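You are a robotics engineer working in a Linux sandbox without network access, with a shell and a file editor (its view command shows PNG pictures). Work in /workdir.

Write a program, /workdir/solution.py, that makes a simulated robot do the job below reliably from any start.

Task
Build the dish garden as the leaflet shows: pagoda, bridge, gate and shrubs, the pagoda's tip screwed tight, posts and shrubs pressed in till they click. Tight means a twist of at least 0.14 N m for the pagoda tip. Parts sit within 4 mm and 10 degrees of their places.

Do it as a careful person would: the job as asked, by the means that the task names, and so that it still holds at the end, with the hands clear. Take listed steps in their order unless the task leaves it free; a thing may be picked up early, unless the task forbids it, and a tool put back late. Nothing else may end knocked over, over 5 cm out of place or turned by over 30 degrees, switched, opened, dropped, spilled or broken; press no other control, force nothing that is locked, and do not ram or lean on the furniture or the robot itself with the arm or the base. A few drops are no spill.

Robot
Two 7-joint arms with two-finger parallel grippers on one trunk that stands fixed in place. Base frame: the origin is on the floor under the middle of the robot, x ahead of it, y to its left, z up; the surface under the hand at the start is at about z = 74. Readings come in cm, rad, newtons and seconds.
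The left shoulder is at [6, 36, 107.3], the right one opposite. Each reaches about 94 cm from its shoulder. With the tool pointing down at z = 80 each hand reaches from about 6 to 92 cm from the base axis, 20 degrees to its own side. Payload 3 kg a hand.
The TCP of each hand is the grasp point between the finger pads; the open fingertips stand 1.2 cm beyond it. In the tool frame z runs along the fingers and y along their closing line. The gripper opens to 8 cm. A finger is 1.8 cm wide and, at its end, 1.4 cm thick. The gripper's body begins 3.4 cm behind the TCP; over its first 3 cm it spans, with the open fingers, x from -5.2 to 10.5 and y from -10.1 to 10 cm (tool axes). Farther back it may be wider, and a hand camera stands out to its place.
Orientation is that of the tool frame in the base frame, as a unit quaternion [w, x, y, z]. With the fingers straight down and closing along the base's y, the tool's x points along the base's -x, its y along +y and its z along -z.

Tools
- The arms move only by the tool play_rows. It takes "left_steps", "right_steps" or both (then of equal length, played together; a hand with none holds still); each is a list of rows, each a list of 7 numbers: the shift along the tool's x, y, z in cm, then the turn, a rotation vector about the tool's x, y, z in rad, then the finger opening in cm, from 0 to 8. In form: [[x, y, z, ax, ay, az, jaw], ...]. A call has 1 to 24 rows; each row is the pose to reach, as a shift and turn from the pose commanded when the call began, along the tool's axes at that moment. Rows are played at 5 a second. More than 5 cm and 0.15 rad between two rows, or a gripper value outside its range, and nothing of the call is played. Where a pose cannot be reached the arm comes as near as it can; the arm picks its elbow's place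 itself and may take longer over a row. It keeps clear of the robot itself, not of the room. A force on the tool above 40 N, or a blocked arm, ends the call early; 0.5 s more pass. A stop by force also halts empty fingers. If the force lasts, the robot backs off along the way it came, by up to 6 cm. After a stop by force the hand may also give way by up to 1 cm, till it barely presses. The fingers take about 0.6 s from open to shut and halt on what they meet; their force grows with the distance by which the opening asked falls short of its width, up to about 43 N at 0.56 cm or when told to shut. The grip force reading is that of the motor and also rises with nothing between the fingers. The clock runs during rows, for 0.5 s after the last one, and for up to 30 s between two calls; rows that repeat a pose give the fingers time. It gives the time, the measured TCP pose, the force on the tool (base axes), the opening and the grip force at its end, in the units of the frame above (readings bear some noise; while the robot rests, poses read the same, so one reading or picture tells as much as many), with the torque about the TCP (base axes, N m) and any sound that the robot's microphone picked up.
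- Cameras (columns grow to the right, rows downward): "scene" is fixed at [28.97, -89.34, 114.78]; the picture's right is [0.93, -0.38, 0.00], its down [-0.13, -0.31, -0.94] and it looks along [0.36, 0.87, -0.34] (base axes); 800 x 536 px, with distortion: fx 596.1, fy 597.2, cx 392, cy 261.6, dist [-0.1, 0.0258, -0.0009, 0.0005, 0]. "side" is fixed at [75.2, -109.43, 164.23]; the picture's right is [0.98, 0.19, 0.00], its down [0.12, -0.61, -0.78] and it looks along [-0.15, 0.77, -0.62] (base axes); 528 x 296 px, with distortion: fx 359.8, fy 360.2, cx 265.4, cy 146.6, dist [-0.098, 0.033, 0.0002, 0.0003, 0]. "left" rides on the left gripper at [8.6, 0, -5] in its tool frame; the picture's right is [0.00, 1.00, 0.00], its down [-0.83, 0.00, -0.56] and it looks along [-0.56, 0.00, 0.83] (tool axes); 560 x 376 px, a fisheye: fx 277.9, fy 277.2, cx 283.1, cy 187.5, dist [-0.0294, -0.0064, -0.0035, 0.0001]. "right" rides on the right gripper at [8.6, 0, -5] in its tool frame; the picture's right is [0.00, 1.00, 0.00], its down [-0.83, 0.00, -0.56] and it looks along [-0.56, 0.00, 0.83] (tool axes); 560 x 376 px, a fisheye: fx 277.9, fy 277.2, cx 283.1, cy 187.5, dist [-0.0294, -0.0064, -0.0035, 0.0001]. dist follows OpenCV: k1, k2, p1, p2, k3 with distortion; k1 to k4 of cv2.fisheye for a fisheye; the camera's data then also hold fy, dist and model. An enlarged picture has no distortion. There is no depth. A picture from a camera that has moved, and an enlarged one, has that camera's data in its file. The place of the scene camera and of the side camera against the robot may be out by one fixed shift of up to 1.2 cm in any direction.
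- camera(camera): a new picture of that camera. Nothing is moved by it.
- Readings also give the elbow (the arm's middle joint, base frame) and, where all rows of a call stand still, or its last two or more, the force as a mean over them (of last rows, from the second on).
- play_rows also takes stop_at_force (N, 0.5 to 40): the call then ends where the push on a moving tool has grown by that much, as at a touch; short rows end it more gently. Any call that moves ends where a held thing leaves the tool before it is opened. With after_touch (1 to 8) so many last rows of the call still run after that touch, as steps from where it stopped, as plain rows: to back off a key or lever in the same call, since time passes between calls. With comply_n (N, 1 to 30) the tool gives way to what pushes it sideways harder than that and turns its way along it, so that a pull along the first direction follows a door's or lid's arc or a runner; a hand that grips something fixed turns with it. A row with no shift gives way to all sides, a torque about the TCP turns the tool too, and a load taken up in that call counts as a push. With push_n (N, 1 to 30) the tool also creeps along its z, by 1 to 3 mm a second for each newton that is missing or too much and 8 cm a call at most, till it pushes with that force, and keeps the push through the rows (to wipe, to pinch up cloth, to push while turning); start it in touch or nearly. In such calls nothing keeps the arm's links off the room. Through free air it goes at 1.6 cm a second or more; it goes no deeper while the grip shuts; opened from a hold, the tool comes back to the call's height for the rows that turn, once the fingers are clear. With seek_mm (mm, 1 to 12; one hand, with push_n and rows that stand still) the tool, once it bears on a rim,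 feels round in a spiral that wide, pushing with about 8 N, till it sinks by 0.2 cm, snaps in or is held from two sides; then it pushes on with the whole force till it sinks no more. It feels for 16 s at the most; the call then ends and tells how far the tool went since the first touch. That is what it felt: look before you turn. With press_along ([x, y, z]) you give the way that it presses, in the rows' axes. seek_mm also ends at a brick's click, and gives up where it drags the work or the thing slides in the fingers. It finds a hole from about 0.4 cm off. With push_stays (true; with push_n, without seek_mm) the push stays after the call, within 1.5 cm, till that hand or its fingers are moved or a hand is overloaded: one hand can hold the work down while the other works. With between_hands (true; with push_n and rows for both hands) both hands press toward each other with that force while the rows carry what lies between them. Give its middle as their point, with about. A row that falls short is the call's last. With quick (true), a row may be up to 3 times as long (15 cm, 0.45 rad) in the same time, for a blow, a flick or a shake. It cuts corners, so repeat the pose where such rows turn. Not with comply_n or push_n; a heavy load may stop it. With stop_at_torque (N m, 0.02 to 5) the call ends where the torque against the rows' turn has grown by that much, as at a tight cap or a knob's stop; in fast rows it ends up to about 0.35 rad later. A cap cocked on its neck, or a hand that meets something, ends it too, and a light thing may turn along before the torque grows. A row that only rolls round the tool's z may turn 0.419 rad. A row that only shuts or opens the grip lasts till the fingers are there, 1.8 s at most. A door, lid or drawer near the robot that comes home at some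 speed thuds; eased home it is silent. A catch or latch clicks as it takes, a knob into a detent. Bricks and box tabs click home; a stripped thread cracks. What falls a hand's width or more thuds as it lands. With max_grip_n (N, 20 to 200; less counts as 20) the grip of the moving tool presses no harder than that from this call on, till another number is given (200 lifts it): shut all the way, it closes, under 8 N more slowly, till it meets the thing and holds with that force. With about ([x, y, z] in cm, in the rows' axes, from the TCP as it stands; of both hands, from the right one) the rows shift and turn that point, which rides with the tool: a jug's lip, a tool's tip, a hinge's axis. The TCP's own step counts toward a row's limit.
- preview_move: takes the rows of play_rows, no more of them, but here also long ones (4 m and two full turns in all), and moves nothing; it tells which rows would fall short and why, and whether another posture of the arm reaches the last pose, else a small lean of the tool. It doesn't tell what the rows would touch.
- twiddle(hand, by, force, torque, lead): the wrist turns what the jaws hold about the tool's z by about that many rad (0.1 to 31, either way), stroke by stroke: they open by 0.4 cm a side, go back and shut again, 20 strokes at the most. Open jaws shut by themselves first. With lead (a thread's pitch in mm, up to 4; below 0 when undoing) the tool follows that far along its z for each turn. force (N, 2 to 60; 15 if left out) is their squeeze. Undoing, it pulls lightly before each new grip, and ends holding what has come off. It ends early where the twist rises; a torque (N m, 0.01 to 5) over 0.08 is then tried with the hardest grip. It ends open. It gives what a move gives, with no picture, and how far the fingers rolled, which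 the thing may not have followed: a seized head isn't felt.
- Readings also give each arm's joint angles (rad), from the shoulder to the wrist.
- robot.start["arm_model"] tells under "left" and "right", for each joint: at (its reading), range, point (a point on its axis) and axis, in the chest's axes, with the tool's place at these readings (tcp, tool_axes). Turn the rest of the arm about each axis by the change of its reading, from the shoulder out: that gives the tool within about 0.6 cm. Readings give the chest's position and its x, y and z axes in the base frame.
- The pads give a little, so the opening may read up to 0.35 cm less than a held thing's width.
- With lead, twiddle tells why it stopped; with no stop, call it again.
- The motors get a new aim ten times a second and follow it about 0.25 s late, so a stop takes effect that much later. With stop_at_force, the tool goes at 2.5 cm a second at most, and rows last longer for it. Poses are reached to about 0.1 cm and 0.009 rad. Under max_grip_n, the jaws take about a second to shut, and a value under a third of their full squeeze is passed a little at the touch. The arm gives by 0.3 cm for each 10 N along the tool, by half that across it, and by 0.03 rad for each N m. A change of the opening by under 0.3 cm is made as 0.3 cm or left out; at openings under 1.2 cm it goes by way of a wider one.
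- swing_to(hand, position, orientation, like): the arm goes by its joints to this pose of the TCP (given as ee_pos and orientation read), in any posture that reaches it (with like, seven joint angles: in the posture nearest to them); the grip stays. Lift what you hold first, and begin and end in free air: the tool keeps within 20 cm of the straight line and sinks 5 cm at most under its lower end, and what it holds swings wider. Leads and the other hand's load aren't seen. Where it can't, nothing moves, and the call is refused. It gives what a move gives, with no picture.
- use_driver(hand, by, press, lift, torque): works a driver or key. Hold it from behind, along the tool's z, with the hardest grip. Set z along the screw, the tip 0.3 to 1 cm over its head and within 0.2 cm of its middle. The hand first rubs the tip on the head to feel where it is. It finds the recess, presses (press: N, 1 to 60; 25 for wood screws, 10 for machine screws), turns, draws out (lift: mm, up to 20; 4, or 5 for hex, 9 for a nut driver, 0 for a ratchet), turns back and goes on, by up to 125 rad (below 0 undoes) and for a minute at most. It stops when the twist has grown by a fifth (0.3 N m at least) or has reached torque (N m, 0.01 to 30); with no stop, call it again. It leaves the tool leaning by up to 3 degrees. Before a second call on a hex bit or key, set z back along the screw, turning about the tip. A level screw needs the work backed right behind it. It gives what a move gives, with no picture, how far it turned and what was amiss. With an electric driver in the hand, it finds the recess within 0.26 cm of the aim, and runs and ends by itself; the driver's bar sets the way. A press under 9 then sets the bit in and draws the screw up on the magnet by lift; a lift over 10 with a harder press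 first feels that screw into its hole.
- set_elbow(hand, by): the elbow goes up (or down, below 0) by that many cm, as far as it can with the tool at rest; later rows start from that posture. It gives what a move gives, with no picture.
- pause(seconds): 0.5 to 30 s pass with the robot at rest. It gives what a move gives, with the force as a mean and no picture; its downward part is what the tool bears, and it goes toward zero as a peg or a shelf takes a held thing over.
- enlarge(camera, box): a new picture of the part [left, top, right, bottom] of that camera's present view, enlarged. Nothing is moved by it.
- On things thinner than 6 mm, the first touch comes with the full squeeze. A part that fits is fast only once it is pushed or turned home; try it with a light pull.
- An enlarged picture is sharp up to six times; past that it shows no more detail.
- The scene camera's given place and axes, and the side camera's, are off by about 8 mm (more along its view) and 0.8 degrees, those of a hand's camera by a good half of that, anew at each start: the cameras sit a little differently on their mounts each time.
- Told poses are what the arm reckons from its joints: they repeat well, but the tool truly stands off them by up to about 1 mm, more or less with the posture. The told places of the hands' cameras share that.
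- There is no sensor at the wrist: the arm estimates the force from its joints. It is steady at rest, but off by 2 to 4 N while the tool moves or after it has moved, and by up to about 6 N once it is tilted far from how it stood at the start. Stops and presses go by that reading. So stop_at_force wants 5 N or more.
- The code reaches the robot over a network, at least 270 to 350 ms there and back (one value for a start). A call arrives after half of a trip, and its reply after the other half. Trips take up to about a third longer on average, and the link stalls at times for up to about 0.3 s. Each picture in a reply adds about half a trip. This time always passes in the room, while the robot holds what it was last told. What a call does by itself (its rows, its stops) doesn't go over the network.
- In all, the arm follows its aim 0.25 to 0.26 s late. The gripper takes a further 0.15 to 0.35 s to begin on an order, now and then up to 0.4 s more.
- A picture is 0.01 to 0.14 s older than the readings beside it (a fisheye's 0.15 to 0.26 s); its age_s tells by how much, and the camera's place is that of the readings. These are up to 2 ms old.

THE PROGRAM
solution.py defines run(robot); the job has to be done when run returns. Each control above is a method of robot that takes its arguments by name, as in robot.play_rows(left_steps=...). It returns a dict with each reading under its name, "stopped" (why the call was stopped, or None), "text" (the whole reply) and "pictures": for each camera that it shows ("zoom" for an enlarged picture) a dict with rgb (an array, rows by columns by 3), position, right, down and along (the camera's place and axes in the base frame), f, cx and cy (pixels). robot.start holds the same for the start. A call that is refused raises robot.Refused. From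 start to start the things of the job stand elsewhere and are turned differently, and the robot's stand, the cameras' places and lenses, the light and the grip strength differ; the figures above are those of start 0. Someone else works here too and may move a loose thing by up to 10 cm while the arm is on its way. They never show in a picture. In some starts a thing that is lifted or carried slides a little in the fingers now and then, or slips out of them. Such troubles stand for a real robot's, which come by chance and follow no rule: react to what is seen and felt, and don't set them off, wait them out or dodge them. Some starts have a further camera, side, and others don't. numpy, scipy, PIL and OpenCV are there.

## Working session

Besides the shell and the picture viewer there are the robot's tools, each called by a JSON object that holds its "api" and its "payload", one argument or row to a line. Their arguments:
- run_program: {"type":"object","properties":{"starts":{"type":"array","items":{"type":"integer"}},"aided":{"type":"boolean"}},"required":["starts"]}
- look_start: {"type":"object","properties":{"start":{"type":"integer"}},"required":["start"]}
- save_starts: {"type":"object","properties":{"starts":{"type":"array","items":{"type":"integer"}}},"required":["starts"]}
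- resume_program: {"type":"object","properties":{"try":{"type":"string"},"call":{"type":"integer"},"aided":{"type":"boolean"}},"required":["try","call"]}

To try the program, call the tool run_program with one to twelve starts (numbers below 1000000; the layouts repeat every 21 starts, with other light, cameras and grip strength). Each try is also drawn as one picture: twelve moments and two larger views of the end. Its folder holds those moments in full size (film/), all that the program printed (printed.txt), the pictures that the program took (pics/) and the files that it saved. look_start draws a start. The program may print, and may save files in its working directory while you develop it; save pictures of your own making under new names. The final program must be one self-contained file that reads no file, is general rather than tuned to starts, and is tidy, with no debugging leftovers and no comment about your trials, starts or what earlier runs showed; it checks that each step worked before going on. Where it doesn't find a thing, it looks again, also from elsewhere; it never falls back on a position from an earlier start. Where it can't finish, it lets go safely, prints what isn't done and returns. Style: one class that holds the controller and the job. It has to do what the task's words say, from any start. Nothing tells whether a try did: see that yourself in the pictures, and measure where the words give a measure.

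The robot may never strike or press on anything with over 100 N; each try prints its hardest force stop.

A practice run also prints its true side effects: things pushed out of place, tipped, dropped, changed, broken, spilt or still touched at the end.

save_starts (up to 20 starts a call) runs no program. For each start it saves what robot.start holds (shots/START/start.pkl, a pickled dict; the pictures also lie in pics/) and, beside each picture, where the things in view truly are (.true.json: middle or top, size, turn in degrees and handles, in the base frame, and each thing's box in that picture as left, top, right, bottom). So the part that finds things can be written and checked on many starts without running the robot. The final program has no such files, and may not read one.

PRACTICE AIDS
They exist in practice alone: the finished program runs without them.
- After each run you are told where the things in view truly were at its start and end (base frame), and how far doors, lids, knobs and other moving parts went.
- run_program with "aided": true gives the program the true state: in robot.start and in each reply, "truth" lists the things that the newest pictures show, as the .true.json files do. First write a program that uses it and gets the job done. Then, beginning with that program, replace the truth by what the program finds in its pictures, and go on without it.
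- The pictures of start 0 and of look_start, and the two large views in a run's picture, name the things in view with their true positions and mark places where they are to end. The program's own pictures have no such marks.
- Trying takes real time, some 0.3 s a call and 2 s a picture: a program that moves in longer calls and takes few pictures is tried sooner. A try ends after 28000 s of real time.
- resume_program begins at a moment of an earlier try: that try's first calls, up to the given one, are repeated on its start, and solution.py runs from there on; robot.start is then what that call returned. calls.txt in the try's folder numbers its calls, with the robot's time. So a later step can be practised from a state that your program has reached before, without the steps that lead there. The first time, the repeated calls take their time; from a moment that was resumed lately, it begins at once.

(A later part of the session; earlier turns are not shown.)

```bash
cd /workdir; ls; wc -l p[0-9]_*.py solution.py; ls runs | tail -30
```

```text
ba.py
ba2.py
build.py
dev.py
dishviews.pkl
e1.py
e10.py
e11.py
e12.py
e2.py
e3.py
e4.py
e5.py
e6.py
e7.py
e8.py
e9.py
eye0.pkl
fake.py
lg.sh
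lib0.py
log.txt
m1.py
m2.py
m3.py
m4.py
mkres.py
mont.py
o1.txt
o2.txt
off.py
old
ortho.py
p1_geometry.py
p2_shapes.py
p3_vision.py
p4_arm.py
p5_kinds.py
p6_finder.py
p7_job.py
pics
pr.sh
runs
shots
sk.py
solution.py
start0
sub.py
t1.py
t10.py
t11.py
t12.py
t13.py
t14.py
t15.py
t16.py
t17.py
t18.py
t19.py
t2.py
t20.py
t21.py
t22.py
t23.py
t24.py
t25.py
t26.py
t27.py
t28.py
t3.py
t30.py
t31.py
t32.py
t33.py
t34.py
t35.py
t36.py
t37.py
t38.py
t39.py
t4.py
t41.py
t42.py
t43.py
t44.py
t45.py
t46.py
t47.py
t48.py
t49.py
t5.py
t50.py
t51.py
t52.py
t53.py
t54.py
t55.py
t56.py
t57.py
t58.py
t59.py
t6.py
t60.py
t61.py
t62.py
t63.py
t64.py
t65.py
t7.py
t8.py
t9.py
t_clear.py
text.txt
tr.py
tx.sh
v
why.py
x_a.py
x_b.py
x_const.py
x_core.py
x_drop.py
x_g.py
x_h.py
x_kin.py
x_log.py
x_res.py
x_survey.py
zk.py
   103 p1_geometry.py
   155 p2_shapes.py
   238 p3_vision.py
   181 p4_arm.py
   250 p5_kinds.py
   244 p6_finder.py
  1069 p7_job.py
  2371 solution.py
  4611 total
052_start166
052_start167
052_start171
052_start179
053_start171
054_start165
055_start180
055_start181
055_start182
055_start183
055_start184
055_start185
055_start186
055_start187
055_start188
055_start189
055_start190
055_start191
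056_start192
056_start193
056_start194
056_start195
056_start196
056_start197
056_start198
056_start199
056_start200
056_start201
056_start202
056_start203
```

```bash
cd /workdir; sed -n 1,380p p7_job.py
```

```text
# -------------------------------------------------------------------------------------- job

class Setback(Exception):
    """Something did not go as planned; the job looks again and plans anew."""


def cheapest(plans):
    return min(plans, key=lambda plan: plan.cost, default=SimpleNamespace(cost=np.inf))


class Gardener:
    """The controller of both hands, and the job."""

    def __init__(self, robot):
        self.robot, start = robot, robot.start
        chest = frame(start["chest position"], start["chest axes"])
        self.hands = [SimpleNamespace(name=name, side=side, arm=make_arm(start["arm_model"][name], chest), load=None,
                                      firm=True, jaw=start[name + "_gripper_width"]) for name, side in zip(HANDS, (1, -1))]
        self.clicked = False
        self.read(start)
        for hand in self.hands:
            hand.lens = make_view(start["pictures"][hand.name])
            hand.mount, hand.eye, hand.white = inv(hand.T) @ hand.lens.told, np.eye(4), None
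        self.dish = self.rack = self.leaflet = None
        self.wall = 55.0
        self.steps = leaflet_steps()
        self.deck_step = next(step for step in self.steps if step.name == "deck")
        self.things = [SimpleNamespace(name=step.name, kind=KINDS[step.name], T=None, last=None, fell=False, sure=0.0,
                                       moves=0, fumbles=0, drags=[]) for step in self.steps]
        self.surveyed, self.searched, self.shunned = False, False, []
        self.chance = np.random.default_rng(0)

    # ---------------------------------------------------------------------------- controls

    def read(self, reply):
        self.reply = reply
        self.clicked |= "snap" in str(reply.get("heard"))
        for hand in self.hands:
            w, *xyz = reply[hand.name + "_orientation"]
            hand.T = pose(reply[hand.name + "_ee_pos"], Rotation.from_quat([*xyz, w]).as_rotvec())
            hand.joints = np.array(reply[hand.name + "_joint angles"])
            hand.width = reply[hand.name + "_gripper_width"]
        for hand in self.hands:
            if hand.load:
                hand.load.T = hand.T @ hand.grasp
                if hand.width < 0.25:
                    thing, hand.load = hand.load, None
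                    self.lose(thing, "slipped out of the fingers", fell=True)

    def lose(self, thing, why, fell=False):
        thing.last, thing.T, thing.sure = centre(thing.kind, thing.T), None, 0.0
        thing.fell |= fell
        self.searched = False
        raise Setback(f"the {thing.name} {why}")

    def call(self, control, **arguments):
        try:
            return getattr(self.robot, control)(**arguments)
        except self.robot.Refused as refusal:
            raise Setback(f"{control} was refused: {refusal}") from None

    def play(self, hand, poses, jaw=None, **options):
        """Move through the poses. Returns whether the last one was reached."""
        hand.jaw = hand.jaw if jaw is None else jaw
        for chunk in (poses[i:i + 24] for i in range(0, len(poses), 24)):
            steps = [inv(hand.T) @ T for T in chunk]
            rows = [[*T[:3, 3].tolist(), *rotvec_of(T).tolist(), float(hand.jaw)] for T in steps]
            self.read(self.call("play_rows", **{hand.name + "_steps": rows}, **options))
            if hand.load and "left the tool" in str(self.reply["stopped"]):
                self.play(hand, [hand.T] * 16)
                raise Setback(f"the {hand.load.name} shifted in the fingers")
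            if self.reply["stopped"] or gap(hand.T, chunk[-1]) > 0.8 or twist(hand.T, chunk[-1]) > 1.1:
                return False
        return True

    def go(self, hand, T, step=3.5, jaw=None, **options):
        return self.play(hand, line(hand.T, T, step) + [T], jaw, **options)

    def approach(self, hand, P):
        """Move gently to P. The force reading is rough, so a stop counts only if it comes twice, and not at the outset."""
        start = hand.T
        for force in (7, 8, 11, 15, 20):
            before = hand.T
            if self.go(hand, P, 0.3, stop_at_force=force) or gap(hand.T, P) < 0.3:
                return True
            if gap(hand.T, before) < 0.3 and gap(hand.T, start) > 0.8:
                break
        return False

    def rise(self, hand, by):
        return self.go(hand, moved(hand.T, Z * by), 1.5)

    def back_off(self, hand):
        """Rise till the fingers, at any opening, or the part in them are clear of everything."""
        boxes = boxes_at(hand.grasp, hand.load.kind.boxes) if hand.load else [box(1.8, 11, -3.5, 1.2)]
        lifts = np.arange(4.0, 18.0)
        room = clearance([moved(hand.T, Z * z) for z in lifts], boxes, self.obstacles(hand.load))
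        self.rise(hand, lifts[np.argmax(room > 0.6)])

    def settle(self, hand, T):
        for _ in range(4):
            self.play(hand, line(hand.T, T, 1.0) + [T, T], stop_at_force=14)
            if gap(hand.T, T) < 0.035 or self.reply["stopped"]:
                break

    def set_jaw(self, hand, jaw, **options):
        self.play(hand, [hand.T] * 2, jaw, **options)

    def other(self, hand):
        return self.hands[hand is self.hands[0]]

    # ----------------------------------------------------------------------------- the room

    def fixtures(self):
        pairs = ((DISH, self.dish), (RACK, self.rack), (LEAFLET, self.leaflet))
        return [(kind, T) for kind, T in pairs if T is not None]

    def thing_boxes(self, *skip):
        return [b for thing in self.things if thing.T is not None and all(thing is not s for s in skip)
                for b in boxes_at(thing.T, thing.kind.boxes)]

    def parts_at(self, kind, T):
        return [thing for thing in self.things if thing.kind is kind and thing.T is not None and gap(thing.T, T) < 1]

    def obstacles(self, *skip):
        room = [box(300, 300, TABLE - 20, TABLE), box(300, 10, TABLE, 170, y=self.wall + 5)]
        return room + [b for kind, T in self.fixtures() for b in boxes_at(T, kind.boxes)] + self.thing_boxes(*skip)

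    def arm_boxes(self, hand, T=None):
        """The hand and the forearm as they stand, or as they would at T."""
        joints = [hand.joints] if T is None else natural(hand.arm, [T])[0]
        return (boxes_at(hand.T if T is None else T, body_boxes() + finger_boxes(hand.width))
                + boxes_at(forearm_poses(hand.arm, np.array(joints))[0], FOREARM))

    def arm_room(self, hand, joints, obstacles, far=3.0):
        """For each posture, the forearm's gap to the obstacles, or the elbow's to the wall, which it may drift toward."""
        elbow = forward(hand.arm, joints)[2][:, 3, 1] + 5 * np.abs(joints[:, 2])
        return np.minimum(clearance(forearm_poses(hand.arm, joints), FOREARM, obstacles, far), 2 * (self.wall - 13 - elbow))

    def floors(self, point, doubt):
        """The levels on which something within doubt of a point may lie."""
        levels = [TABLE]
        for T, half, level in ((self.dish, (15, 10), LAWN), (self.rack, (10.5, 10.2), 1.95)):
            outside = 9.0 if T is None else (np.abs(carry(inv(T), point)[:2]) - half).max()
            levels = [TABLE + level] if outside < -doubt else levels + [TABLE + level] * int(outside < doubt)
        deck = self.deck_step.thing
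        on_deck = deck is not None and (np.abs(carry(inv(deck.T), point)[:2]) - (4, 2.5)).max() < doubt
        return levels + [TABLE + LAWN + 2.2] * int(on_deck)

    def loose(self, name=None):
        return [thing for thing in self.things
                if name in (None, thing.name) and all(step.thing is not thing for step in self.steps)]

    def base(self, step):
        """What the step's part is fitted into: the thing if it is one, its kind and pose, and the part's goal."""
        if step.name != "railing":
            return None, DISH, self.dish, self.dish @ step.seat
        deck = self.deck_step.thing
        return deck, deck.kind, deck.T, deck.T @ inv(self.deck_step.seat) @ step.seat

    def goal(self, step):
        return self.base(step)[3]

    def aim(self, step):
        """The pose in which the part goes in. A far railing uses its slot's play to lean toward the arms."""
        goal = self.goal(step)
        return goal @ turn(X, 3 * np.sign(goal[0, 1]) * (step.name == "railing" and goal[0, 3] > 79.5))

    # ------------------------------------------------------------------------------- moving

    def rate(self, hand, poses, widths, skip, rise):
        """A cost for going down to each tool pose from rise above it; inf where that can't be done."""
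        poses, obstacles = np.array(poses), self.obstacles(skip)
        widths = np.broadcast_to(widths, len(poses))
        keys = np.round(np.c_[poses.reshape(-1, 16), widths] * 40).astype(int)
        _, first, back = np.unique(keys, axis=0, return_index=True, return_inverse=True)
        poses, widths = poses[first], widths[first]
        cost = np.where(poses[:, 2, 2] < 0.1, 0.0, np.inf)
        for lift, width in itertools.product((0, rise / 2, rise), np.unique(widths)):
            index = np.flatnonzero(np.isfinite(cost) & (widths == width))
            if len(index):
                lifted = shift(z=lift) @ poses[index]
                room = np.minimum(clearance(lifted, body_boxes(), obstacles, 1.5) / 1.5,
                                  3 * clearance(lifted, finger_boxes(width + 0.7), obstacles, 0.5))
                cost[index] = np.maximum(cost[index], np.interp(room, (-0.15, 0.1, 1), (8, 0.9, 0), left=np.inf))
        for lift in (0, rise):
            index = np.flatnonzero(np.isfinite(cost))
            if len(index):
                joints, posture = natural(hand.arm, shift(z=lift) @ poses[index])
                room = self.arm_room(hand, joints, obstacles)
                cost[index] += np.where(room > 0, posture / 2 + np.maximum(0, 1.5 - room) / 3, np.inf)
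        for name, T in self.shunned:
            cost += 1.5 * (name == hand.name) * (np.abs((poses - T) * [12, 12, 12, 1]).max((1, 2)) < 2.2)
        return (cost + 0.015 * np.maximum(0, -hand.side * poses[:, 1, 3]))[back.ravel()]

    def find_path(self, hand, start, joints, target, then=(), room=-np.inf):
        """The lowest clear way to the target, which needs room round it and from which the arm can go on through then.

        Returns the path and the joints at its end.
        """
        other = self.arm_boxes(self.other(hand))
        obstacles = self.obstacles(hand.load) + [(B, half, margin + 1.5) for B, half, margin in other]
        boxes = body_boxes() + finger_boxes(hand.width if hand.load else max(hand.jaw, hand.width))
        boxes += boxes_at(hand.grasp, hand.load.kind.boxes) if hand.load else []
        limit = natural(hand.arm, [[target, *then][-1]])[1][0] + 0.7
        ends = clearance([start, target], boxes, obstacles)
        low, top = sorted((start[2, 3], target[2, 3]))
        levels = [low, (low + top) / 2, top] + [top + h for h in (3, 6, 10, 15, 21, 28) if top + h < 116]
        for z in levels if ends[1] > room and clearance([target], boxes, other)[0] > 0.8 else ():
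            A, B = (moved(T, Z * max(0, z - T[2, 3])) for T in (start, target))
            for ease in (1, 0.5, 0.25):
                legs = line(start, A, 3), route(hand.arm, A, B, ease), line(B, target, 3)
                path = [T for leg in legs for T in leg]
                dense = [blend(a, b, s) for a, b in zip([start] + path, path) for s in (1 / 3, 2 / 3, 1)]
                aside = np.array([[np.linalg.norm((T - E)[:2, 3]) + twist(T, E) / 10 for E in (start, target)]
                                  for T in dense])
                if (clearance(dense, boxes, obstacles) < (ends - 0.15 + 0.3 * aside).min(1).clip(max=1.5)).any():
                    continue
                postures, cost = follow(hand.arm, joints, path + list(then))
                if np.isfinite(cost).all() and cost[-1] < limit and self.arm_room(hand, postures, obstacles).min() > 0:
                    return path, postures[len(path) - 1]
        return None, None

    def paths_via(self, hand, waypoints, target, then):
        for waypoint in waypoints:
            first, joints = self.find_path(hand, hand.T, hand.joints, waypoint, room=1.5)
            if first and (second := self.find_path(hand, waypoint, joints, target, then)[0]):
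                yield first + second

    def way(self, hand, target, then=()):
        """A clear path to the target, or None. A part is kept low as long as can be: from high up it would bounce far."""
        path = self.find_path(hand, hand.T, hand.joints, target, then)[0]
        if hand.load and (path is None or max(T[2, 3] for T in path) > 87):
            back = unit((hand.T - target)[:2, 3])
            spots = [target[:2, 3] + back * by for by in (7, 13)] + [(x, hand.side * 22) for x in (60, 50)]
            low = self.paths_via(hand, [pose((*spot, z), rotvec_of(target)) for spot in spots for z in (83, 87)], target, then)
            path = min([*itertools.islice(low, 2)] + [path] * bool(path), default=None,
                       key=lambda poses: sum((T[2, 3] - TABLE) ** 2 for T in poses))
        high = [tool_at((x, hand.side * y, z)) for x, y, z in ((52, 24, 104), (44, 34, 110), (62, 30, 108))]
        return path or next(self.paths_via(hand, high, target, then), None)

    def go_back(self, hand):
        """Take a hand back to its own side, if there is a way. Returns whether it went."""
        sides = min(hand.side * 54, self.wall - 14), hand.side * 38
        paths = (self.way(hand, pose((42, y, 110), rotvec_of(turned))) for turned in (DOWN, hand.T) for y in sides)
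        return any(path and self.play(hand, path) for path in paths)

    def withdraw(self, hand):
        other = self.other(hand)
        for remedy in (lambda: self.raise_elbow(hand), lambda: other.load or self.go_back(other), lambda: self.unwind(hand)):
            if self.go_back(hand):
                return
            remedy()

    def travel(self, hand, target, then=(), jaw=None):
        if gap(hand.T, target) < 0.5 and twist(hand.T, target) < 1 and jaw in (None, hand.jaw):
            return
        hand.jaw = hand.jaw if jaw is None else jaw
        other, path = self.other(hand), self.way(hand, target, then)
        for remedy in (lambda: self.raise_elbow(hand), lambda: other.load or self.withdraw(other),
                       lambda: self.turn_ahead(hand, target), lambda: self.unwind(hand)):
            if path is None:
                remedy()
                path = self.way(hand, target, then)
        if path is None or not self.play(hand, path + [target]):
            self.shunned += [(hand.name, T) for T in [target, *then[-1:]]]
            raise Setback(f"the {hand.name} hand did not get to its place")

    def raise_elbow(self, hand):
        if abs(hand.joints[2]) > 0.3:
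            self.read(self.call("set_elbow", hand=hand.name, by=25))

    def turn_ahead(self, hand, target):
        """Turn the hand as the target wants it, in free air; the elbow drifts aside in a long turn, and is raised again."""
        self.play(hand, self.way(hand, pose((52, hand.side * 20, 106), rotvec_of(target))) or [])
        self.raise_elbow(hand)

    def unwind(self, hand):
        """Bring the arm back into its usual posture, high over its own side of the table."""
        self.rise(hand, max(0.1, 104 - hand.T[2, 3]))
        if hand.T[2, 3] < 92:
            raise Setback(f"the {hand.name} hand can't rise")
        hub = tool_at((50, hand.side * 28, 108))
        *xyz, w = Rotation.from_matrix(hub[:3, :3]).as_quat().tolist()
        self.read(self.call("swing_to", hand=hand.name, position=hub[:3, 3].tolist(), orientation=[w, *xyz],
                            like=natural(hand.arm, [hub])[0][0].tolist()))

    def aimed(self, hand, point, spin, tilt, distance):
        """The tool pose from which the hand's camera looks at a point."""
        T = tool_at((0, 0, 0), spin, tilt)
        return moved(T, point - carry(T @ hand.mount, Z * distance))

    def park(self, hand, work, kind, T):
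        """Take the hand out of the way of the other's work poses, to where it best adds to that one's view of a part at T."""
        other, focus = self.other(hand), T[:3, 3] - Z
        busy = [self.arm_boxes(other, P) for P in work]
        spots = [hand.T] + [self.aimed(hand, focus, hand.side * spin, tilt, distance) for spin in range(-140, 61, 20)
                            for tilt in (8, 30) for distance in (30, 40, 52)]
        joints, posture = natural(hand.arm, spots)
        obstacles = sum(busy, self.obstacles(other.load))
        room = np.minimum(clearance(spots, body_boxes() + finger_boxes(0), obstacles, 6),
                          self.arm_room(hand, joints, obstacles, 6))
        vacant = np.r_[True, clearance(spots[1:], body_boxes() + finger_boxes(0), self.arm_boxes(other), 3) > 2]
        cost = np.where(vacant & (room > 2), (6 - room) / 4 + posture / 3, np.inf)
        solids = [box_solid(*b) for b in self.thing_boxes(*self.parts_at(kind, T), other.load) + busy[-1]]
        known = np.diag([6, 400, 6, 9000, 60, 9000] if kind.long else [16, 16, 16, 130, 130, 130])
        known = known + insight(altered(other.lens, T=work[-1] @ other.mount, screens=solids), kind.shape, T)
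        for k in np.flatnonzero(np.isfinite(cost)):
            eye = spots[k] @ hand.mount
            doubt = np.diag(np.linalg.inv(known + insight(altered(hand.lens, T=eye, screens=solids), kind.shape, T)))
            cost[k] += ((12 + 12 * kind.long) * np.sqrt(doubt @ [1, 1, 0.3, 4, 4, 0])
                        + 3 * (angle(focus - eye[:3, 3], eye[:3, 2]) > 20)
                        + 0.25 * (k > 0) + 0.01 * max(0, 15 - hand.side * spots[k][1, 3]))
        hand.jaw = 0.0
        for k in np.argsort(cost)[:5]:
            path = k and np.isfinite(cost[k]) and self.way(hand, spots[k])
            if (k == 0 and np.isfinite(cost[0])) or (path and self.play(hand, path + [spots[k]])):
                return
        self.withdraw(hand)

    def make_room(self, hand, T):
        """Withdraw the other hand if it is in the way of this one's pose T."""
        if clearance([np.eye(4)], self.arm_boxes(hand, T), self.arm_boxes(self.other(hand)), 7)[0] < 5:
            self.withdraw(self.other(hand))

    def watch(self, hand, point, spin, tilt, distance):
        """Point the hand's camera at a point, if the arm can. Returns whether it did."""
        T = self.aimed(hand, point, spin, tilt, distance)
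        if self.rate(hand, [T], 0.0, None, 2)[0] > 4:
            return False
        self.make_room(hand, T)
        self.travel(hand, T, jaw=0.0)
        return True

    # ------------------------------------------------------------------------------ looking

    def view_of(self, hand, picture, skip):
        """A picture with the solids that hide parts of it: the hands and all known things but skip."""
        boxes = boxes_at(hand.T, finger_boxes(hand.width + 0.2) + body_boxes()[:1]) + self.arm_boxes(self.other(hand))
        view = make_view(picture, hand.eye, hand.white, hand.name)
        view.screens = screens_in(view, boxes + self.thing_boxes(*skip))
        return view

    def photo(self, hand, *skip):
        return self.view_of(hand, self.call("camera", camera=hand.name)["pictures"][hand.name], skip)

    def zoom(self, hand, point, radius, *skip):
        """An enlarged view of what lies within radius of the point."""
        lens = hand.lens
        lens.T = hand.T @ hand.mount @ hand.eye
        size = np.array(lens.rgb.shape[1::-1])
        half = np.clip(lens.fx * radius / np.linalg.norm(point - lens.T[:3, 3]), size[0] / 12, size[1] / 2 - 2)
        middle = np.clip(project(lens, point)[0], half + 1, size - half - 1)
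        reply = self.call("enlarge", camera=hand.name, box=[int(v) for v in (*(middle - half), *(middle + half))])
        return self.view_of(hand, reply["pictures"]["zoom"], skip)

    def close_up(self, hand, point, radius, *skip):
        """An enlarged view in which the dish, the rack and the leaflet hide things too."""
        view = self.zoom(hand, point, radius, *skip)
        view.screens += screens_in(view, [b for kind, T in self.fixtures() for b in boxes_at(T, kind.boxes)])
        return view

    def lookouts(self):
        """Poses from which the hand cameras see the table; the first four see all of it."""
        spots = ((56, 18, 108, 0, -10), (68, 38, 106, 0, 0), (44, 36, 104, 0, -20), (76, 22, 108, 50, -15),
                 (62, 34, 104, -70, 0), (78, 42, 104, -35, 0))
        return [(hand, tool_at((x, hand.side * y, z), hand.side * spin, tilt))
                for x, y, z, spin, tilt in spots for hand in self.hands]

    def lookouts_near(self, point):
        """Poses from which the hand cameras see what lies round a point, from up to three sides."""
        spots = []
        for spin, tilt in ((0, -20), (-80, -10), (70, -10)):
            options = [(hand, self.aimed(hand, np.r_[point[:2], TABLE], hand.side * (spin + more), tilt, distance))
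                       for hand in self.hands for more in (0, -25) for distance in (33, 40)]
            costs = [self.rate(hand, [T], 0.0, None, 2)[0] for hand, T in options]
            spots += [options[np.argmin(costs)]] if min(costs) < 4 else []
        return spots

    def look_out(self, hand, T):
```

```bash
cd /workdir; sed -n 380,730p p7_job.py
```

```text
    def look_out(self, hand, T):
        self.make_room(hand, T)
        self.travel(hand, T, jaw=0.0)
        view = self.photo(hand, self.deck_step.thing, *self.doubtful())
        if hand.white is None:
            view.white = hand.white = table_colour(view)
        view.chart = colour_map(view)
        return view

    def find_fixtures(self, views):
        self.wall = find_wall(views)
        if self.rack is None or not any(step.tries for step in self.steps if step.name == "railing"):
            self.rack = find_board(views, RACK, "wood", 1.95, self.wall - 1)
        self.leaflet = find_leaflet(views, self.dish)

    def survey(self):
        """Find the dish, the rack, the leaflet and the wall, and calibrate the cameras on the dish."""
        views, dish = [], None
        for count, (hand, T) in enumerate(self.lookouts(), 1):
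            views.append(self.look_out(hand, T))
            dish = find_board(views, DISH, "lawn", LAWN, self.wall) if count >= 4 else None
            if dish is not None:
                self.move_dish(dish)
                self.find_fixtures(views)
                if self.rack is not None and self.leaflet is not None:
                    break
        if dish is None:
            raise Setback("the dish is nowhere to be seen")
        self.calibrate_cameras()
        for view in views:
            view.T = view.told @ self.hands[HANDS.index(view.name)].eye
            view.chart = colour_map(view)
        self.find_fixtures(views)
        self.surveyed = True

    def calibrate_cameras(self):
        middle, views = carry(self.dish, Z * LAWN), []
        for hand in self.hands:
            for spin, tilt, distance in ((0, -20, 31), (50, -20, 32), (-85, -10, 33), (-30, 15, 44)):
                if any(self.watch(hand, middle, hand.side * spin, tilt + 4 * more, distance + more) for more in (0, 3, 6, 9)):
                    views.append(self.zoom(hand, middle, 17))
        sightings = [sight_dish(view, self.dish) for view in views]
        clear = [(view, T) for view, (T, share) in zip(views, sightings) if share > 0.85]
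        if any(sum(view.name == hand.name for view, _ in clear) < 2 for hand in self.hands):
            raise Setback("the dish does not show clearly")
        dish, eyes = calibrate(*zip(*clear), DISH.shape, self.dish)
        self.move_dish(dish)
        for hand, eye in zip(self.hands, eyes):
            hand.eye = eye

    def confirm(self, hand, thing):
        """Measure a resting part anew with one camera. Returns whether it is still about there."""
        kind, point = thing.kind, centre(thing.kind, thing.T)
        view = self.close_up(hand, point, kind.radius + 1.5, thing)
        merit, T = refine(view, kind, thing.T, 0.7)
        if merit < 0.8:
            crown = (kind.leafy * np.clip(thing.sure, 0.5, 0.8) * filled(view, kind, thing.T), thing.T)
            rests = likely_rests(kind, True) if thing.fell else kind.rests
            if thing.fell:
                askew = fit([view], kind.shape, thing.T, (0.5, 0.5, 0.3, 4, 4, 8))[0]
                merit, T = max((merit, T), refine(view, kind, askew, 0.7), key=lambda found: found[0])
            merit, T = max((merit, T), crown, identify(view, project(view, point)[0], kind, self.floors, rests, 0.4),
                           key=lambda found: found[0])
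        there = merit > (0.35 if np.linalg.norm(centre(kind, T) - point) < 0.7 else 0.6)
        if there:
            thing.T, thing.sure = unrolled(kind, T), merit
        return there

    def find_parts(self):
        """Look round till every part is found; a doubtful find may give way to a better one."""
        near = [spot for thing in self.doubtful() if thing.last is not None for spot in self.lookouts_near(thing.last)]
        for count, (hand, T) in enumerate(near + self.lookouts()):
            if all(thing.T is not None and count >= 4 for thing in self.doubtful()):
                return
            view = self.look_out(hand, T)
            view.screens += screens_in(view, boxes_at(self.leaflet, LEAFLET.boxes)) if self.leaflet is not None else []
            view.chart = colour_map(view)
            ground, eye = view.chart.ground, view.T[:3, 3]
            within = on_table(ground, self.wall + 1) & (np.linalg.norm(ground - eye, axis=2) < 1.45 * (eye[2] - TABLE))
            for colour in ("crimson", "leaf", "red", "wood", "dark", "brass"):
                for uv in blobs(view, colour, 2.0, 110, within):
                    self.examine(hand, view, uv, [thing for thing in self.doubtful() if thing.kind.colour == colour])
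            for uv in blobs(view, "dark", 0.25, 2.0, within):  # of an overturned plinth, only the hole stands out
                self.examine(hand, view, uv, [thing for thing in self.doubtful() if thing.name == "plinth" and thing.fell])
        for thing in self.doubtful():
            thing.fell = True

    def doubtful(self):
        return [thing for thing in self.loose() if thing.T is None or thing.sure <= thing.kind.proof]

    def examine(self, hand, view, uv, wanted):
        """Take a close look at a patch of colour, and note which of the wanted parts it turns out to be."""
        point = on_level(view, uv, TABLE + 1.5)
        known = screens_in(view, self.thing_boxes(self.deck_step.thing, *self.doubtful()))
        if not wanted or hidden(view.T[:3, 3], point[None], known, -0.3)[0]:
            return
        point = on_level(view, uv, self.floors(point, 0.0)[0] + 1.5)
        close = self.close_up(hand, point, 2.5 + max(thing.kind.radius for thing in wanted), *self.doubtful())
        fell, uv = any(thing.fell for thing in wanted), project(close, point)[0]
        merit, T, kind = max(((*identify(close, uv, kind, self.floors, likely_rests(kind, fell)), kind)
                              for name, kind in KINDS.items() if any(thing.name == name for thing in wanted)),
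                             key=lambda found: found[0])
        if merit > kind.proof - 0.25:
            here = [thing for thing in wanted if thing.T is not None
                    and np.linalg.norm(centre(thing.kind, thing.T) - centre(kind, T)) < 2.5]
            if all(thing.sure < merit for thing in here):
                for thing in here:
                    thing.T = None
                thing = min((t for t in wanted if t.kind is kind), key=lambda t: t.sure * (t.T is not None))
                if thing.T is None or thing.sure < merit:
                    thing.T, thing.sure = unrolled(kind, T), merit
        for thing in wanted:
            if thing.T is None and thing.kind is kind and thing.sure < merit:
                thing.last, thing.sure = centre(kind, T), merit

    def find_rack_parts(self):
        """Look at the rack's holders for the parts that are not yet known."""
        hand, middle = self.hands[int(self.rack[1, 3] < 0)], carry(self.rack, Z * 4)
        if any(self.watch(hand, middle, spin, 5, 36) for spin in (0, 20, -20)):
            for name, place in RACK_PLACES:
                twins, T = self.loose(name), self.rack @ place
                missing = [thing for thing in twins if thing.T is None]
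                if missing and all(thing.T is None or gap(thing.T, T) > 1.5 for thing in twins):
                    missing[0].T = T
                    missing[0].T = missing[0].T if self.confirm(hand, missing[0]) else None

    def move_dish(self, T):
        for step in self.steps:
            if step.thing:
                step.thing.T = T @ inv(self.dish) @ step.thing.T
        self.dish = T

    def close_views(self, hand, step, thing, T):
        """Both hands' views of a part at T over its place, each aligned on what the part goes into.

        If the near hand sees too little of that, its view is aligned on the part, as the other hand sees it.
        """
        base, kind, B, goal = self.base(step)
        point = centre(thing.kind, T)
        reach = (point[2] - min(goal[2, 3], TABLE + LAWN + 3)) / 2
        views = [self.zoom(hand, point, thing.kind.radius + 3, thing, base),
                 self.zoom(self.other(hand), point - Z * reach, reach + thing.kind.radius + 2, thing, base)]
        aligned = []
        for view in views:
            same = [altered(view, screens=view.screens + screens_in(view, boxes_at(T, thing.kind.boxes)))]
            seen = best_fit(same, kind.shape, round_about(B, view.T[:3, :2].T, 0.3), (0.15, 0.15, 0.15, 0.1, 0.1, 0.3), 0.2)
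            view.screens += [place_solid(B, planes) for planes in kind.shape.solids]
            view.screens += [box_solid(*box(300, 300, TABLE, TABLE + LAWN - 0.2))]
            if evidence(same, kind.shape, seen) > 0.18 and view.T[2, 3] > goal[2, 3] + step.entry:
                view.T = B @ inv(seen) @ view.T
                aligned.append(view)
        if not aligned:
            self.surveyed = base is not None
            self.review()
            raise Setback(f"the place for the {thing.name} does not show where it was")
        if aligned[0] is views[0]:
            return aligned
        guess = self.tool_in(hand, views) @ hand.pictured if hand.load is thing else T
        seen = fit(views[:1], thing.kind.shape, guess, (0.3, 0.3, 0.3, 3, 3, 3), 0.3)[0]
        views[0].T = fit(aligned, thing.kind.shape, seen, (0.15, 0.15, 0.15, 0, 0, 0), 0.3)[0] @ inv(seen) @ views[0].T
        return views

    def tool_in(self, hand, views):
        """The tool's pose as the hand's own view has it; that differs by some millimetres from the pose that is read."""
        return next(view.T for view in views if view.name == hand.name) @ inv(hand.mount @ hand.eye)

    def measure_held(self, hand, views):
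        """Update how the part sits in the fingers. Returns whether the views show it."""
        kind, tool = hand.load.kind, self.tool_in(hand, views)
        T, axes = tool @ hand.pictured, tool[:3, :3]
        sway = 5 if kind.round else 0.4 if hand.firm else 8
        near = round_about(T, axes.T[::2], 0.25)
        slid = [moved(tool @ turn(Y, a) @ hand.caught, -Z * down) for a in (0, 8, -8, 17, -17, 27, -27, 38, -38)
                for down in (0, 0.5, 1.1, 1.7, -1, -2)]
        slid += [tool @ hand.caught @ shift(x) for x in (-2, -1.5, -1, -0.5, 0.5, 1, 1.5, 2) if not kind.round]
        slid += flipped(kind, slid)
        if kind.round:
            slid += [pose(tool[:3, 3], T[:3, :3] @ np.radians([a, b, 0])) @ pose(-tool[:3, 3]) @ T
                     for a, b in itertools.product(range(-24, 25, 8), repeat=2)]
        found = best_fit(views, kind.shape, near, (0.2, 0.12, 0.2, sway, 4, sway), 0.3, axes)
        shows = [evidence([view], kind.shape, found) for view in views]
        if min(shows) < 0.12 or evidence(views, kind.shape, found) < (0.42 if kind.round or kind.colour == "wood" else 0.3):
            far = best_fit(views, kind.shape, slid, (0.25, 0.12, 0.25, sway, 5, sway), 0.3, axes)
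            if evidence(views, kind.shape, far) > max(0.25, evidence(views, kind.shape, found) + 0.1):
                found = far
        shown = evidence(views, kind.shape, found) > 0.12
        if shown:
            hand.load.T = nearest_alike(kind, found, T) if kind.round else found
            hand.grasp, hand.pictured = inv(hand.T) @ hand.load.T, inv(tool) @ hand.load.T
        return shown

    # ----------------------------------------------------------------------------- planning

    def seatings(self, hand, thing, step, grips):
        """For each grip, the cost of seating the part with it and the goal pose that is best for it."""
        goals = alike(thing.kind, self.aim(step))
        poses = [Q @ grip.pose for grip in grips for Q in goals]
        widths = np.repeat([grip.width for grip in grips], len(goals))
        blind = (poses @ hand.mount)[:, 2, 3] < goals[0][2, 3] + step.entry
        cost = (self.rate(hand, poses, widths, thing, step.entry + 1.5) + 1.2 * blind).reshape(len(grips), -1)
        return np.where([grip.firm for grip in grips], cost.min(1), np.inf), [goals[k] for k in cost.argmin(1)]

    def free_spots(self, thing, count):
        spots = np.array([shift(x, y, TABLE) for x in range(38, 80, 3) for y in range(-45, 46, 3)])
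        room = clearance(spots, [box(0, 0, 2, 2)], self.obstacles(thing)[1:], 13)
        between = (thing.T[:2, 3] + self.dish[:2, 3]) / 2
        score = np.where(room > thing.kind.radius + 1.5,
                         0.6 * room - 0.1 * np.linalg.norm(spots[:, :2, 3] - between, axis=1), -np.inf)
        chosen = []
        for k in np.argsort(-score):
            if np.isfinite(score[k]) and len(chosen) < count and all(gap(spots[k], S) > 9 for S in chosen):
                chosen.append(spots[k])
        return chosen

    def resting_places(self, thing, step):
        """Places on the table for a change of grip, each with the cost of finishing the step from there."""
        rest = resting(thing.kind, thing.kind.rests[0])
        places = [S @ turn(Z, yaw) for S in self.free_spots(thing, 8) for yaw in range(0, 360, 30)]
        grips, onward = firm_grips(thing.kind, rest, 0.0), np.full(len(places), 12.0)
        for hand in self.hands:
            cost = self.seatings(hand, thing, step, grips)[0] + [grip.cost for grip in grips]
            for k in np.argsort(cost)[:6]:
                if np.isfinite(cost[k]) and places:
                    poses = [S @ rest @ grips[k].pose for S in places]
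                    onward = np.minimum(onward, cost[k] + self.rate(hand, poses, grips[k].width, thing, 5))
        return places, onward

    def plan_seat(self, thing, step, hand, grips, cost):
        onward, goals = self.seatings(hand, thing, step, grips)
        k = np.argmin(cost + onward)
        yield SimpleNamespace(cost=cost[k] + onward[k], hand=hand, grip=grips[k], then="seat", T=goals[k] @ grips[k].pose)

    def plan_rest(self, thing, step, hand, grips, cost):
        places, onward = self.resting_places(thing, step)
        for k in np.argsort(cost)[:10] if places else ():
            poses, tidy = set_down_poses(thing.kind, grips[k])
            for P in poses:
                total = (2 + thing.moves + cost[k] + (onward if tidy else 12 + onward / 10)
                         + self.rate(hand, [S @ P for S in places], grips[k].width, thing, 5))
                yield SimpleNamespace(cost=total.min(), hand=hand, grip=grips[k], then="rest", T=places[total.argmin()] @ P)

    def plan_hand_over(self, thing, step, hand, grips, cost):
        taker, takes, pairs = self.other(hand), firm_grips(thing.kind, UPRIGHT, -9.0), []
        onward = np.minimum(self.seatings(taker, thing, step, takes)[0], 5) + [take.cost for take in takes]
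        poses, widths = np.array([take.pose for take in takes]), np.array([take.width for take in takes])
        for grip, start in zip(grips, cost):
            own = boxes_at(grip.pose, body_boxes() + finger_boxes(grip.width) + finger_boxes(grip.width + 1))
            for width in np.unique(widths) if grip.firm else ():
                index = np.flatnonzero(widths == width)
                room = np.minimum(clearance(poses[index], body_boxes(), own, 3) / 3,
                                  2 * clearance(poses[index], finger_boxes(width) + finger_boxes(width + 1.2), own, 0.5))
                pairs += [(start + onward[k] + 3 * (1 - r), grip, takes[k]) for k, r in zip(index, room) if r > 0.2]
        spots = ((46, 0, 92), (53, 0, 94), (52, 0, 100), (44, 0, 104))
        for start, grip, take in sorted(pairs, key=lambda pair: pair[0])[:8]:
            places = meeting_poses(*(grip.pose, take.pose)[::hand.side], spots)
            total = (2.9 + thing.moves + start + 0.03 * (np.array(places)[:, 2, 3] - 92)
                     + sum(self.rate(h, [T @ g.pose for T in places], g.width, thing, 2)
                           for h, g in ((hand, grip), (taker, take))))
            yield SimpleNamespace(cost=total.min(), hand=hand, grip=grip, then="hand over", take=take,
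                                  T=places[total.argmin()] @ grip.pose)

    def drag_ways(self, thing):
        """The shifts that a part is free to make along its floor, each with a cost for how it then lies."""
        kind, middle, level = thing.kind, centre(thing.kind, thing.T), lowest(thing.kind, thing.T)
        walls = [b for b in self.obstacles(thing) if box_top(*b) > level + 0.2]
        low, grips = moved(thing.T, -Z * 0.4), firm_grips(kind, thing.T, level)
        least = min(0.2, clearance([low], kind.boxes, walls)[0]) - 0.1
        for heading, length in itertools.product(range(0, 360, 8), (2, 3, 5, 8, 12, 17, 23)):
            way = turn(Z, heading)[:3, 0] * length
            room = clearance([moved(low, way * share) for share in np.arange(1, length + 1) / length], kind.boxes, walls)
            if room.min() > least and self.floors(middle + way, 1.5) == self.floors(middle, 0.0):
                poses, widths = [moved(thing.T @ grip.pose, way) for grip in grips], [grip.width for grip in grips]
                hold = min([8] + [self.rate(hand, poses, widths, thing, 5).min() for hand in self.hands if grips])
                tried = sum(angle(way, other) < 25 for other in thing.drags)
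                yield way, hold - room[-1] + 0.03 * length + 0.1 * way[0] / length + 3 * tried

    def plan_drag(self, thing):
        """Plans to slide a part that the jaws can't get hold of to where they can."""
        top = np.r_[centre(thing.kind, thing.T)[:2], carry(thing.T, thing.kind.hull)[:, 2].max()]
        poses = [pressing(top, spin, tilt) for spin in range(-180, 180, 20) for tilt in (0, 20, -20, -40)]
        for (way, score), hand in itertools.product(sorted(self.drag_ways(thing), key=lambda w: w[1])[:12], self.hands):
            along = [moved(P, way * share) for share in (0, 1 / 3, 2 / 3, 1) for P in poses]
            cost = self.rate(hand, along, 0.0, thing, 4).reshape(4, -1).mean(0) + [2 + 2 * P[2, 2] for P in poses]
            sunk = [moved(P, way * share - Z) for share in np.linspace(0, 1, 13) for P in poses]
            cost[clearance(sunk, body_boxes(), self.obstacles(thing), 1).reshape(13, -1).min(0) < 0.2] = np.inf
            P = poses[cost.argmin()]
            yield SimpleNamespace(cost=18 - 8 * thing.fumbles + score + cost.min(), hand=hand,
                                  grip=make_grip(inv(thing.T) @ P, 0.0), then="drag", T=moved(P, way))

    def usable(self, hand, thing, grips):
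        """The hand, those of the grips that it can take on the part, and their costs."""
        cost = self.rate(hand, [thing.T @ g.approach for g in grips], [g.width for g in grips], thing, 5) if grips else []
        index = np.flatnonzero(np.isfinite(cost))
        return hand, [grips[k] for k in index], np.array([cost[k] + grips[k].cost for k in index])

    def starts(self, thing):
        """The hand that holds a part, or those that can take it firmly, each with its grips and their costs."""
        for hand in self.hands:
            if hand.load is thing:
                return [(hand, [make_grip(inv(hand.grasp), hand.width, firm=hand.firm)], np.zeros(1))]
        kind = thing.kind
        grips = firm_grips(kind, thing.T, lowest(kind, thing.T)) if thing.sure > 0.5 or not kind.leafy else []
        grips += leaning_grips(grips) if kind.long else []
        return [start for start in (self.usable(hand, thing, grips) for hand in self.hands) if start[1]]

    def rough_start(self, hand, thing):
        """A start with rough grips: they are drawn by chance, and the best ones are varied to find better."""
        grips, cost, others = [], [], self.obstacles(thing)
        for count in range(9):
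            if grips and count > 1:
                poses = np.array([thing.T @ grips[k].approach @ pose(*self.chance.normal(size=(2, 3)) * [[0.25], [0.06]])
                                  for k in self.chance.choice(np.argsort(cost)[:12], 300)])
            else:
                poses = chance_poses(thing.kind, thing.T, self.chance)
            more = [grip for grip in rough_grips(thing.kind, thing.T, hand.arm, poses)
                    if clearance([thing.T @ grip.approach], [box(1.8, grip.width, -1.4, 1.1)], others)[0] > 0]
            _, more, costs = self.usable(hand, thing, more)
            grips, cost = grips + more, np.r_[cost, costs]
        return hand, grips, cost

    def plan(self, thing, step):
        """The best way on with a part: how to hold it, and whether to seat it, lay it down, hand it over or drag it."""
        starts, plans = self.starts(thing), []
        for planner, least in ((self.plan_seat, 0), (self.plan_rest, 2.5), (self.plan_hand_over, 6)):
            if cheapest(plans).cost > least:
                plans += [plan for start in starts for plan in planner(thing, step, *start)]
        held = any(hand.load for hand in self.hands)
        if cheapest(plans).cost > 9 and not held:
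            starts = [self.rough_start(hand, thing) for hand in self.hands]
            plans += [plan for start in starts if start[1] for plan in self.plan_rest(thing, step, *start)]
        if cheapest(plans).cost > 15 - 8 * thing.fumbles and not held:
            plans += self.plan_drag(thing)
        return cheapest(plans)

    # ----------------------------------------------------------------------------- handling

    def opening(self, T, width, thing):
        """How far the jaws can open round a part at the tool pose T."""
        obstacles = self.obstacles(thing)[1:]
        return min(8.0, next((width + more for more in (2.0, 1.5, 1.1)
                              if clearance([T], finger_boxes(width + more), obstacles)[0] > 0.1), width + 0.7))

    def pick(self, hand, thing, grip):
        kind, planned = thing.kind, thing.T @ grip.approach
        jaw = self.opening(planned, grip.width, thing)
        above = moved(planned, Z * 5)
        self.travel(hand, above, line(above, planned), jaw)
        if not self.confirm(hand, thing):
            self.lose(thing, "is no longer where it was")
        P = nearest_alike(kind, thing.T, planned @ inv(grip.approach)) @ grip.approach
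        off = gap(P, planned) + twist(P, planned) / 12
```

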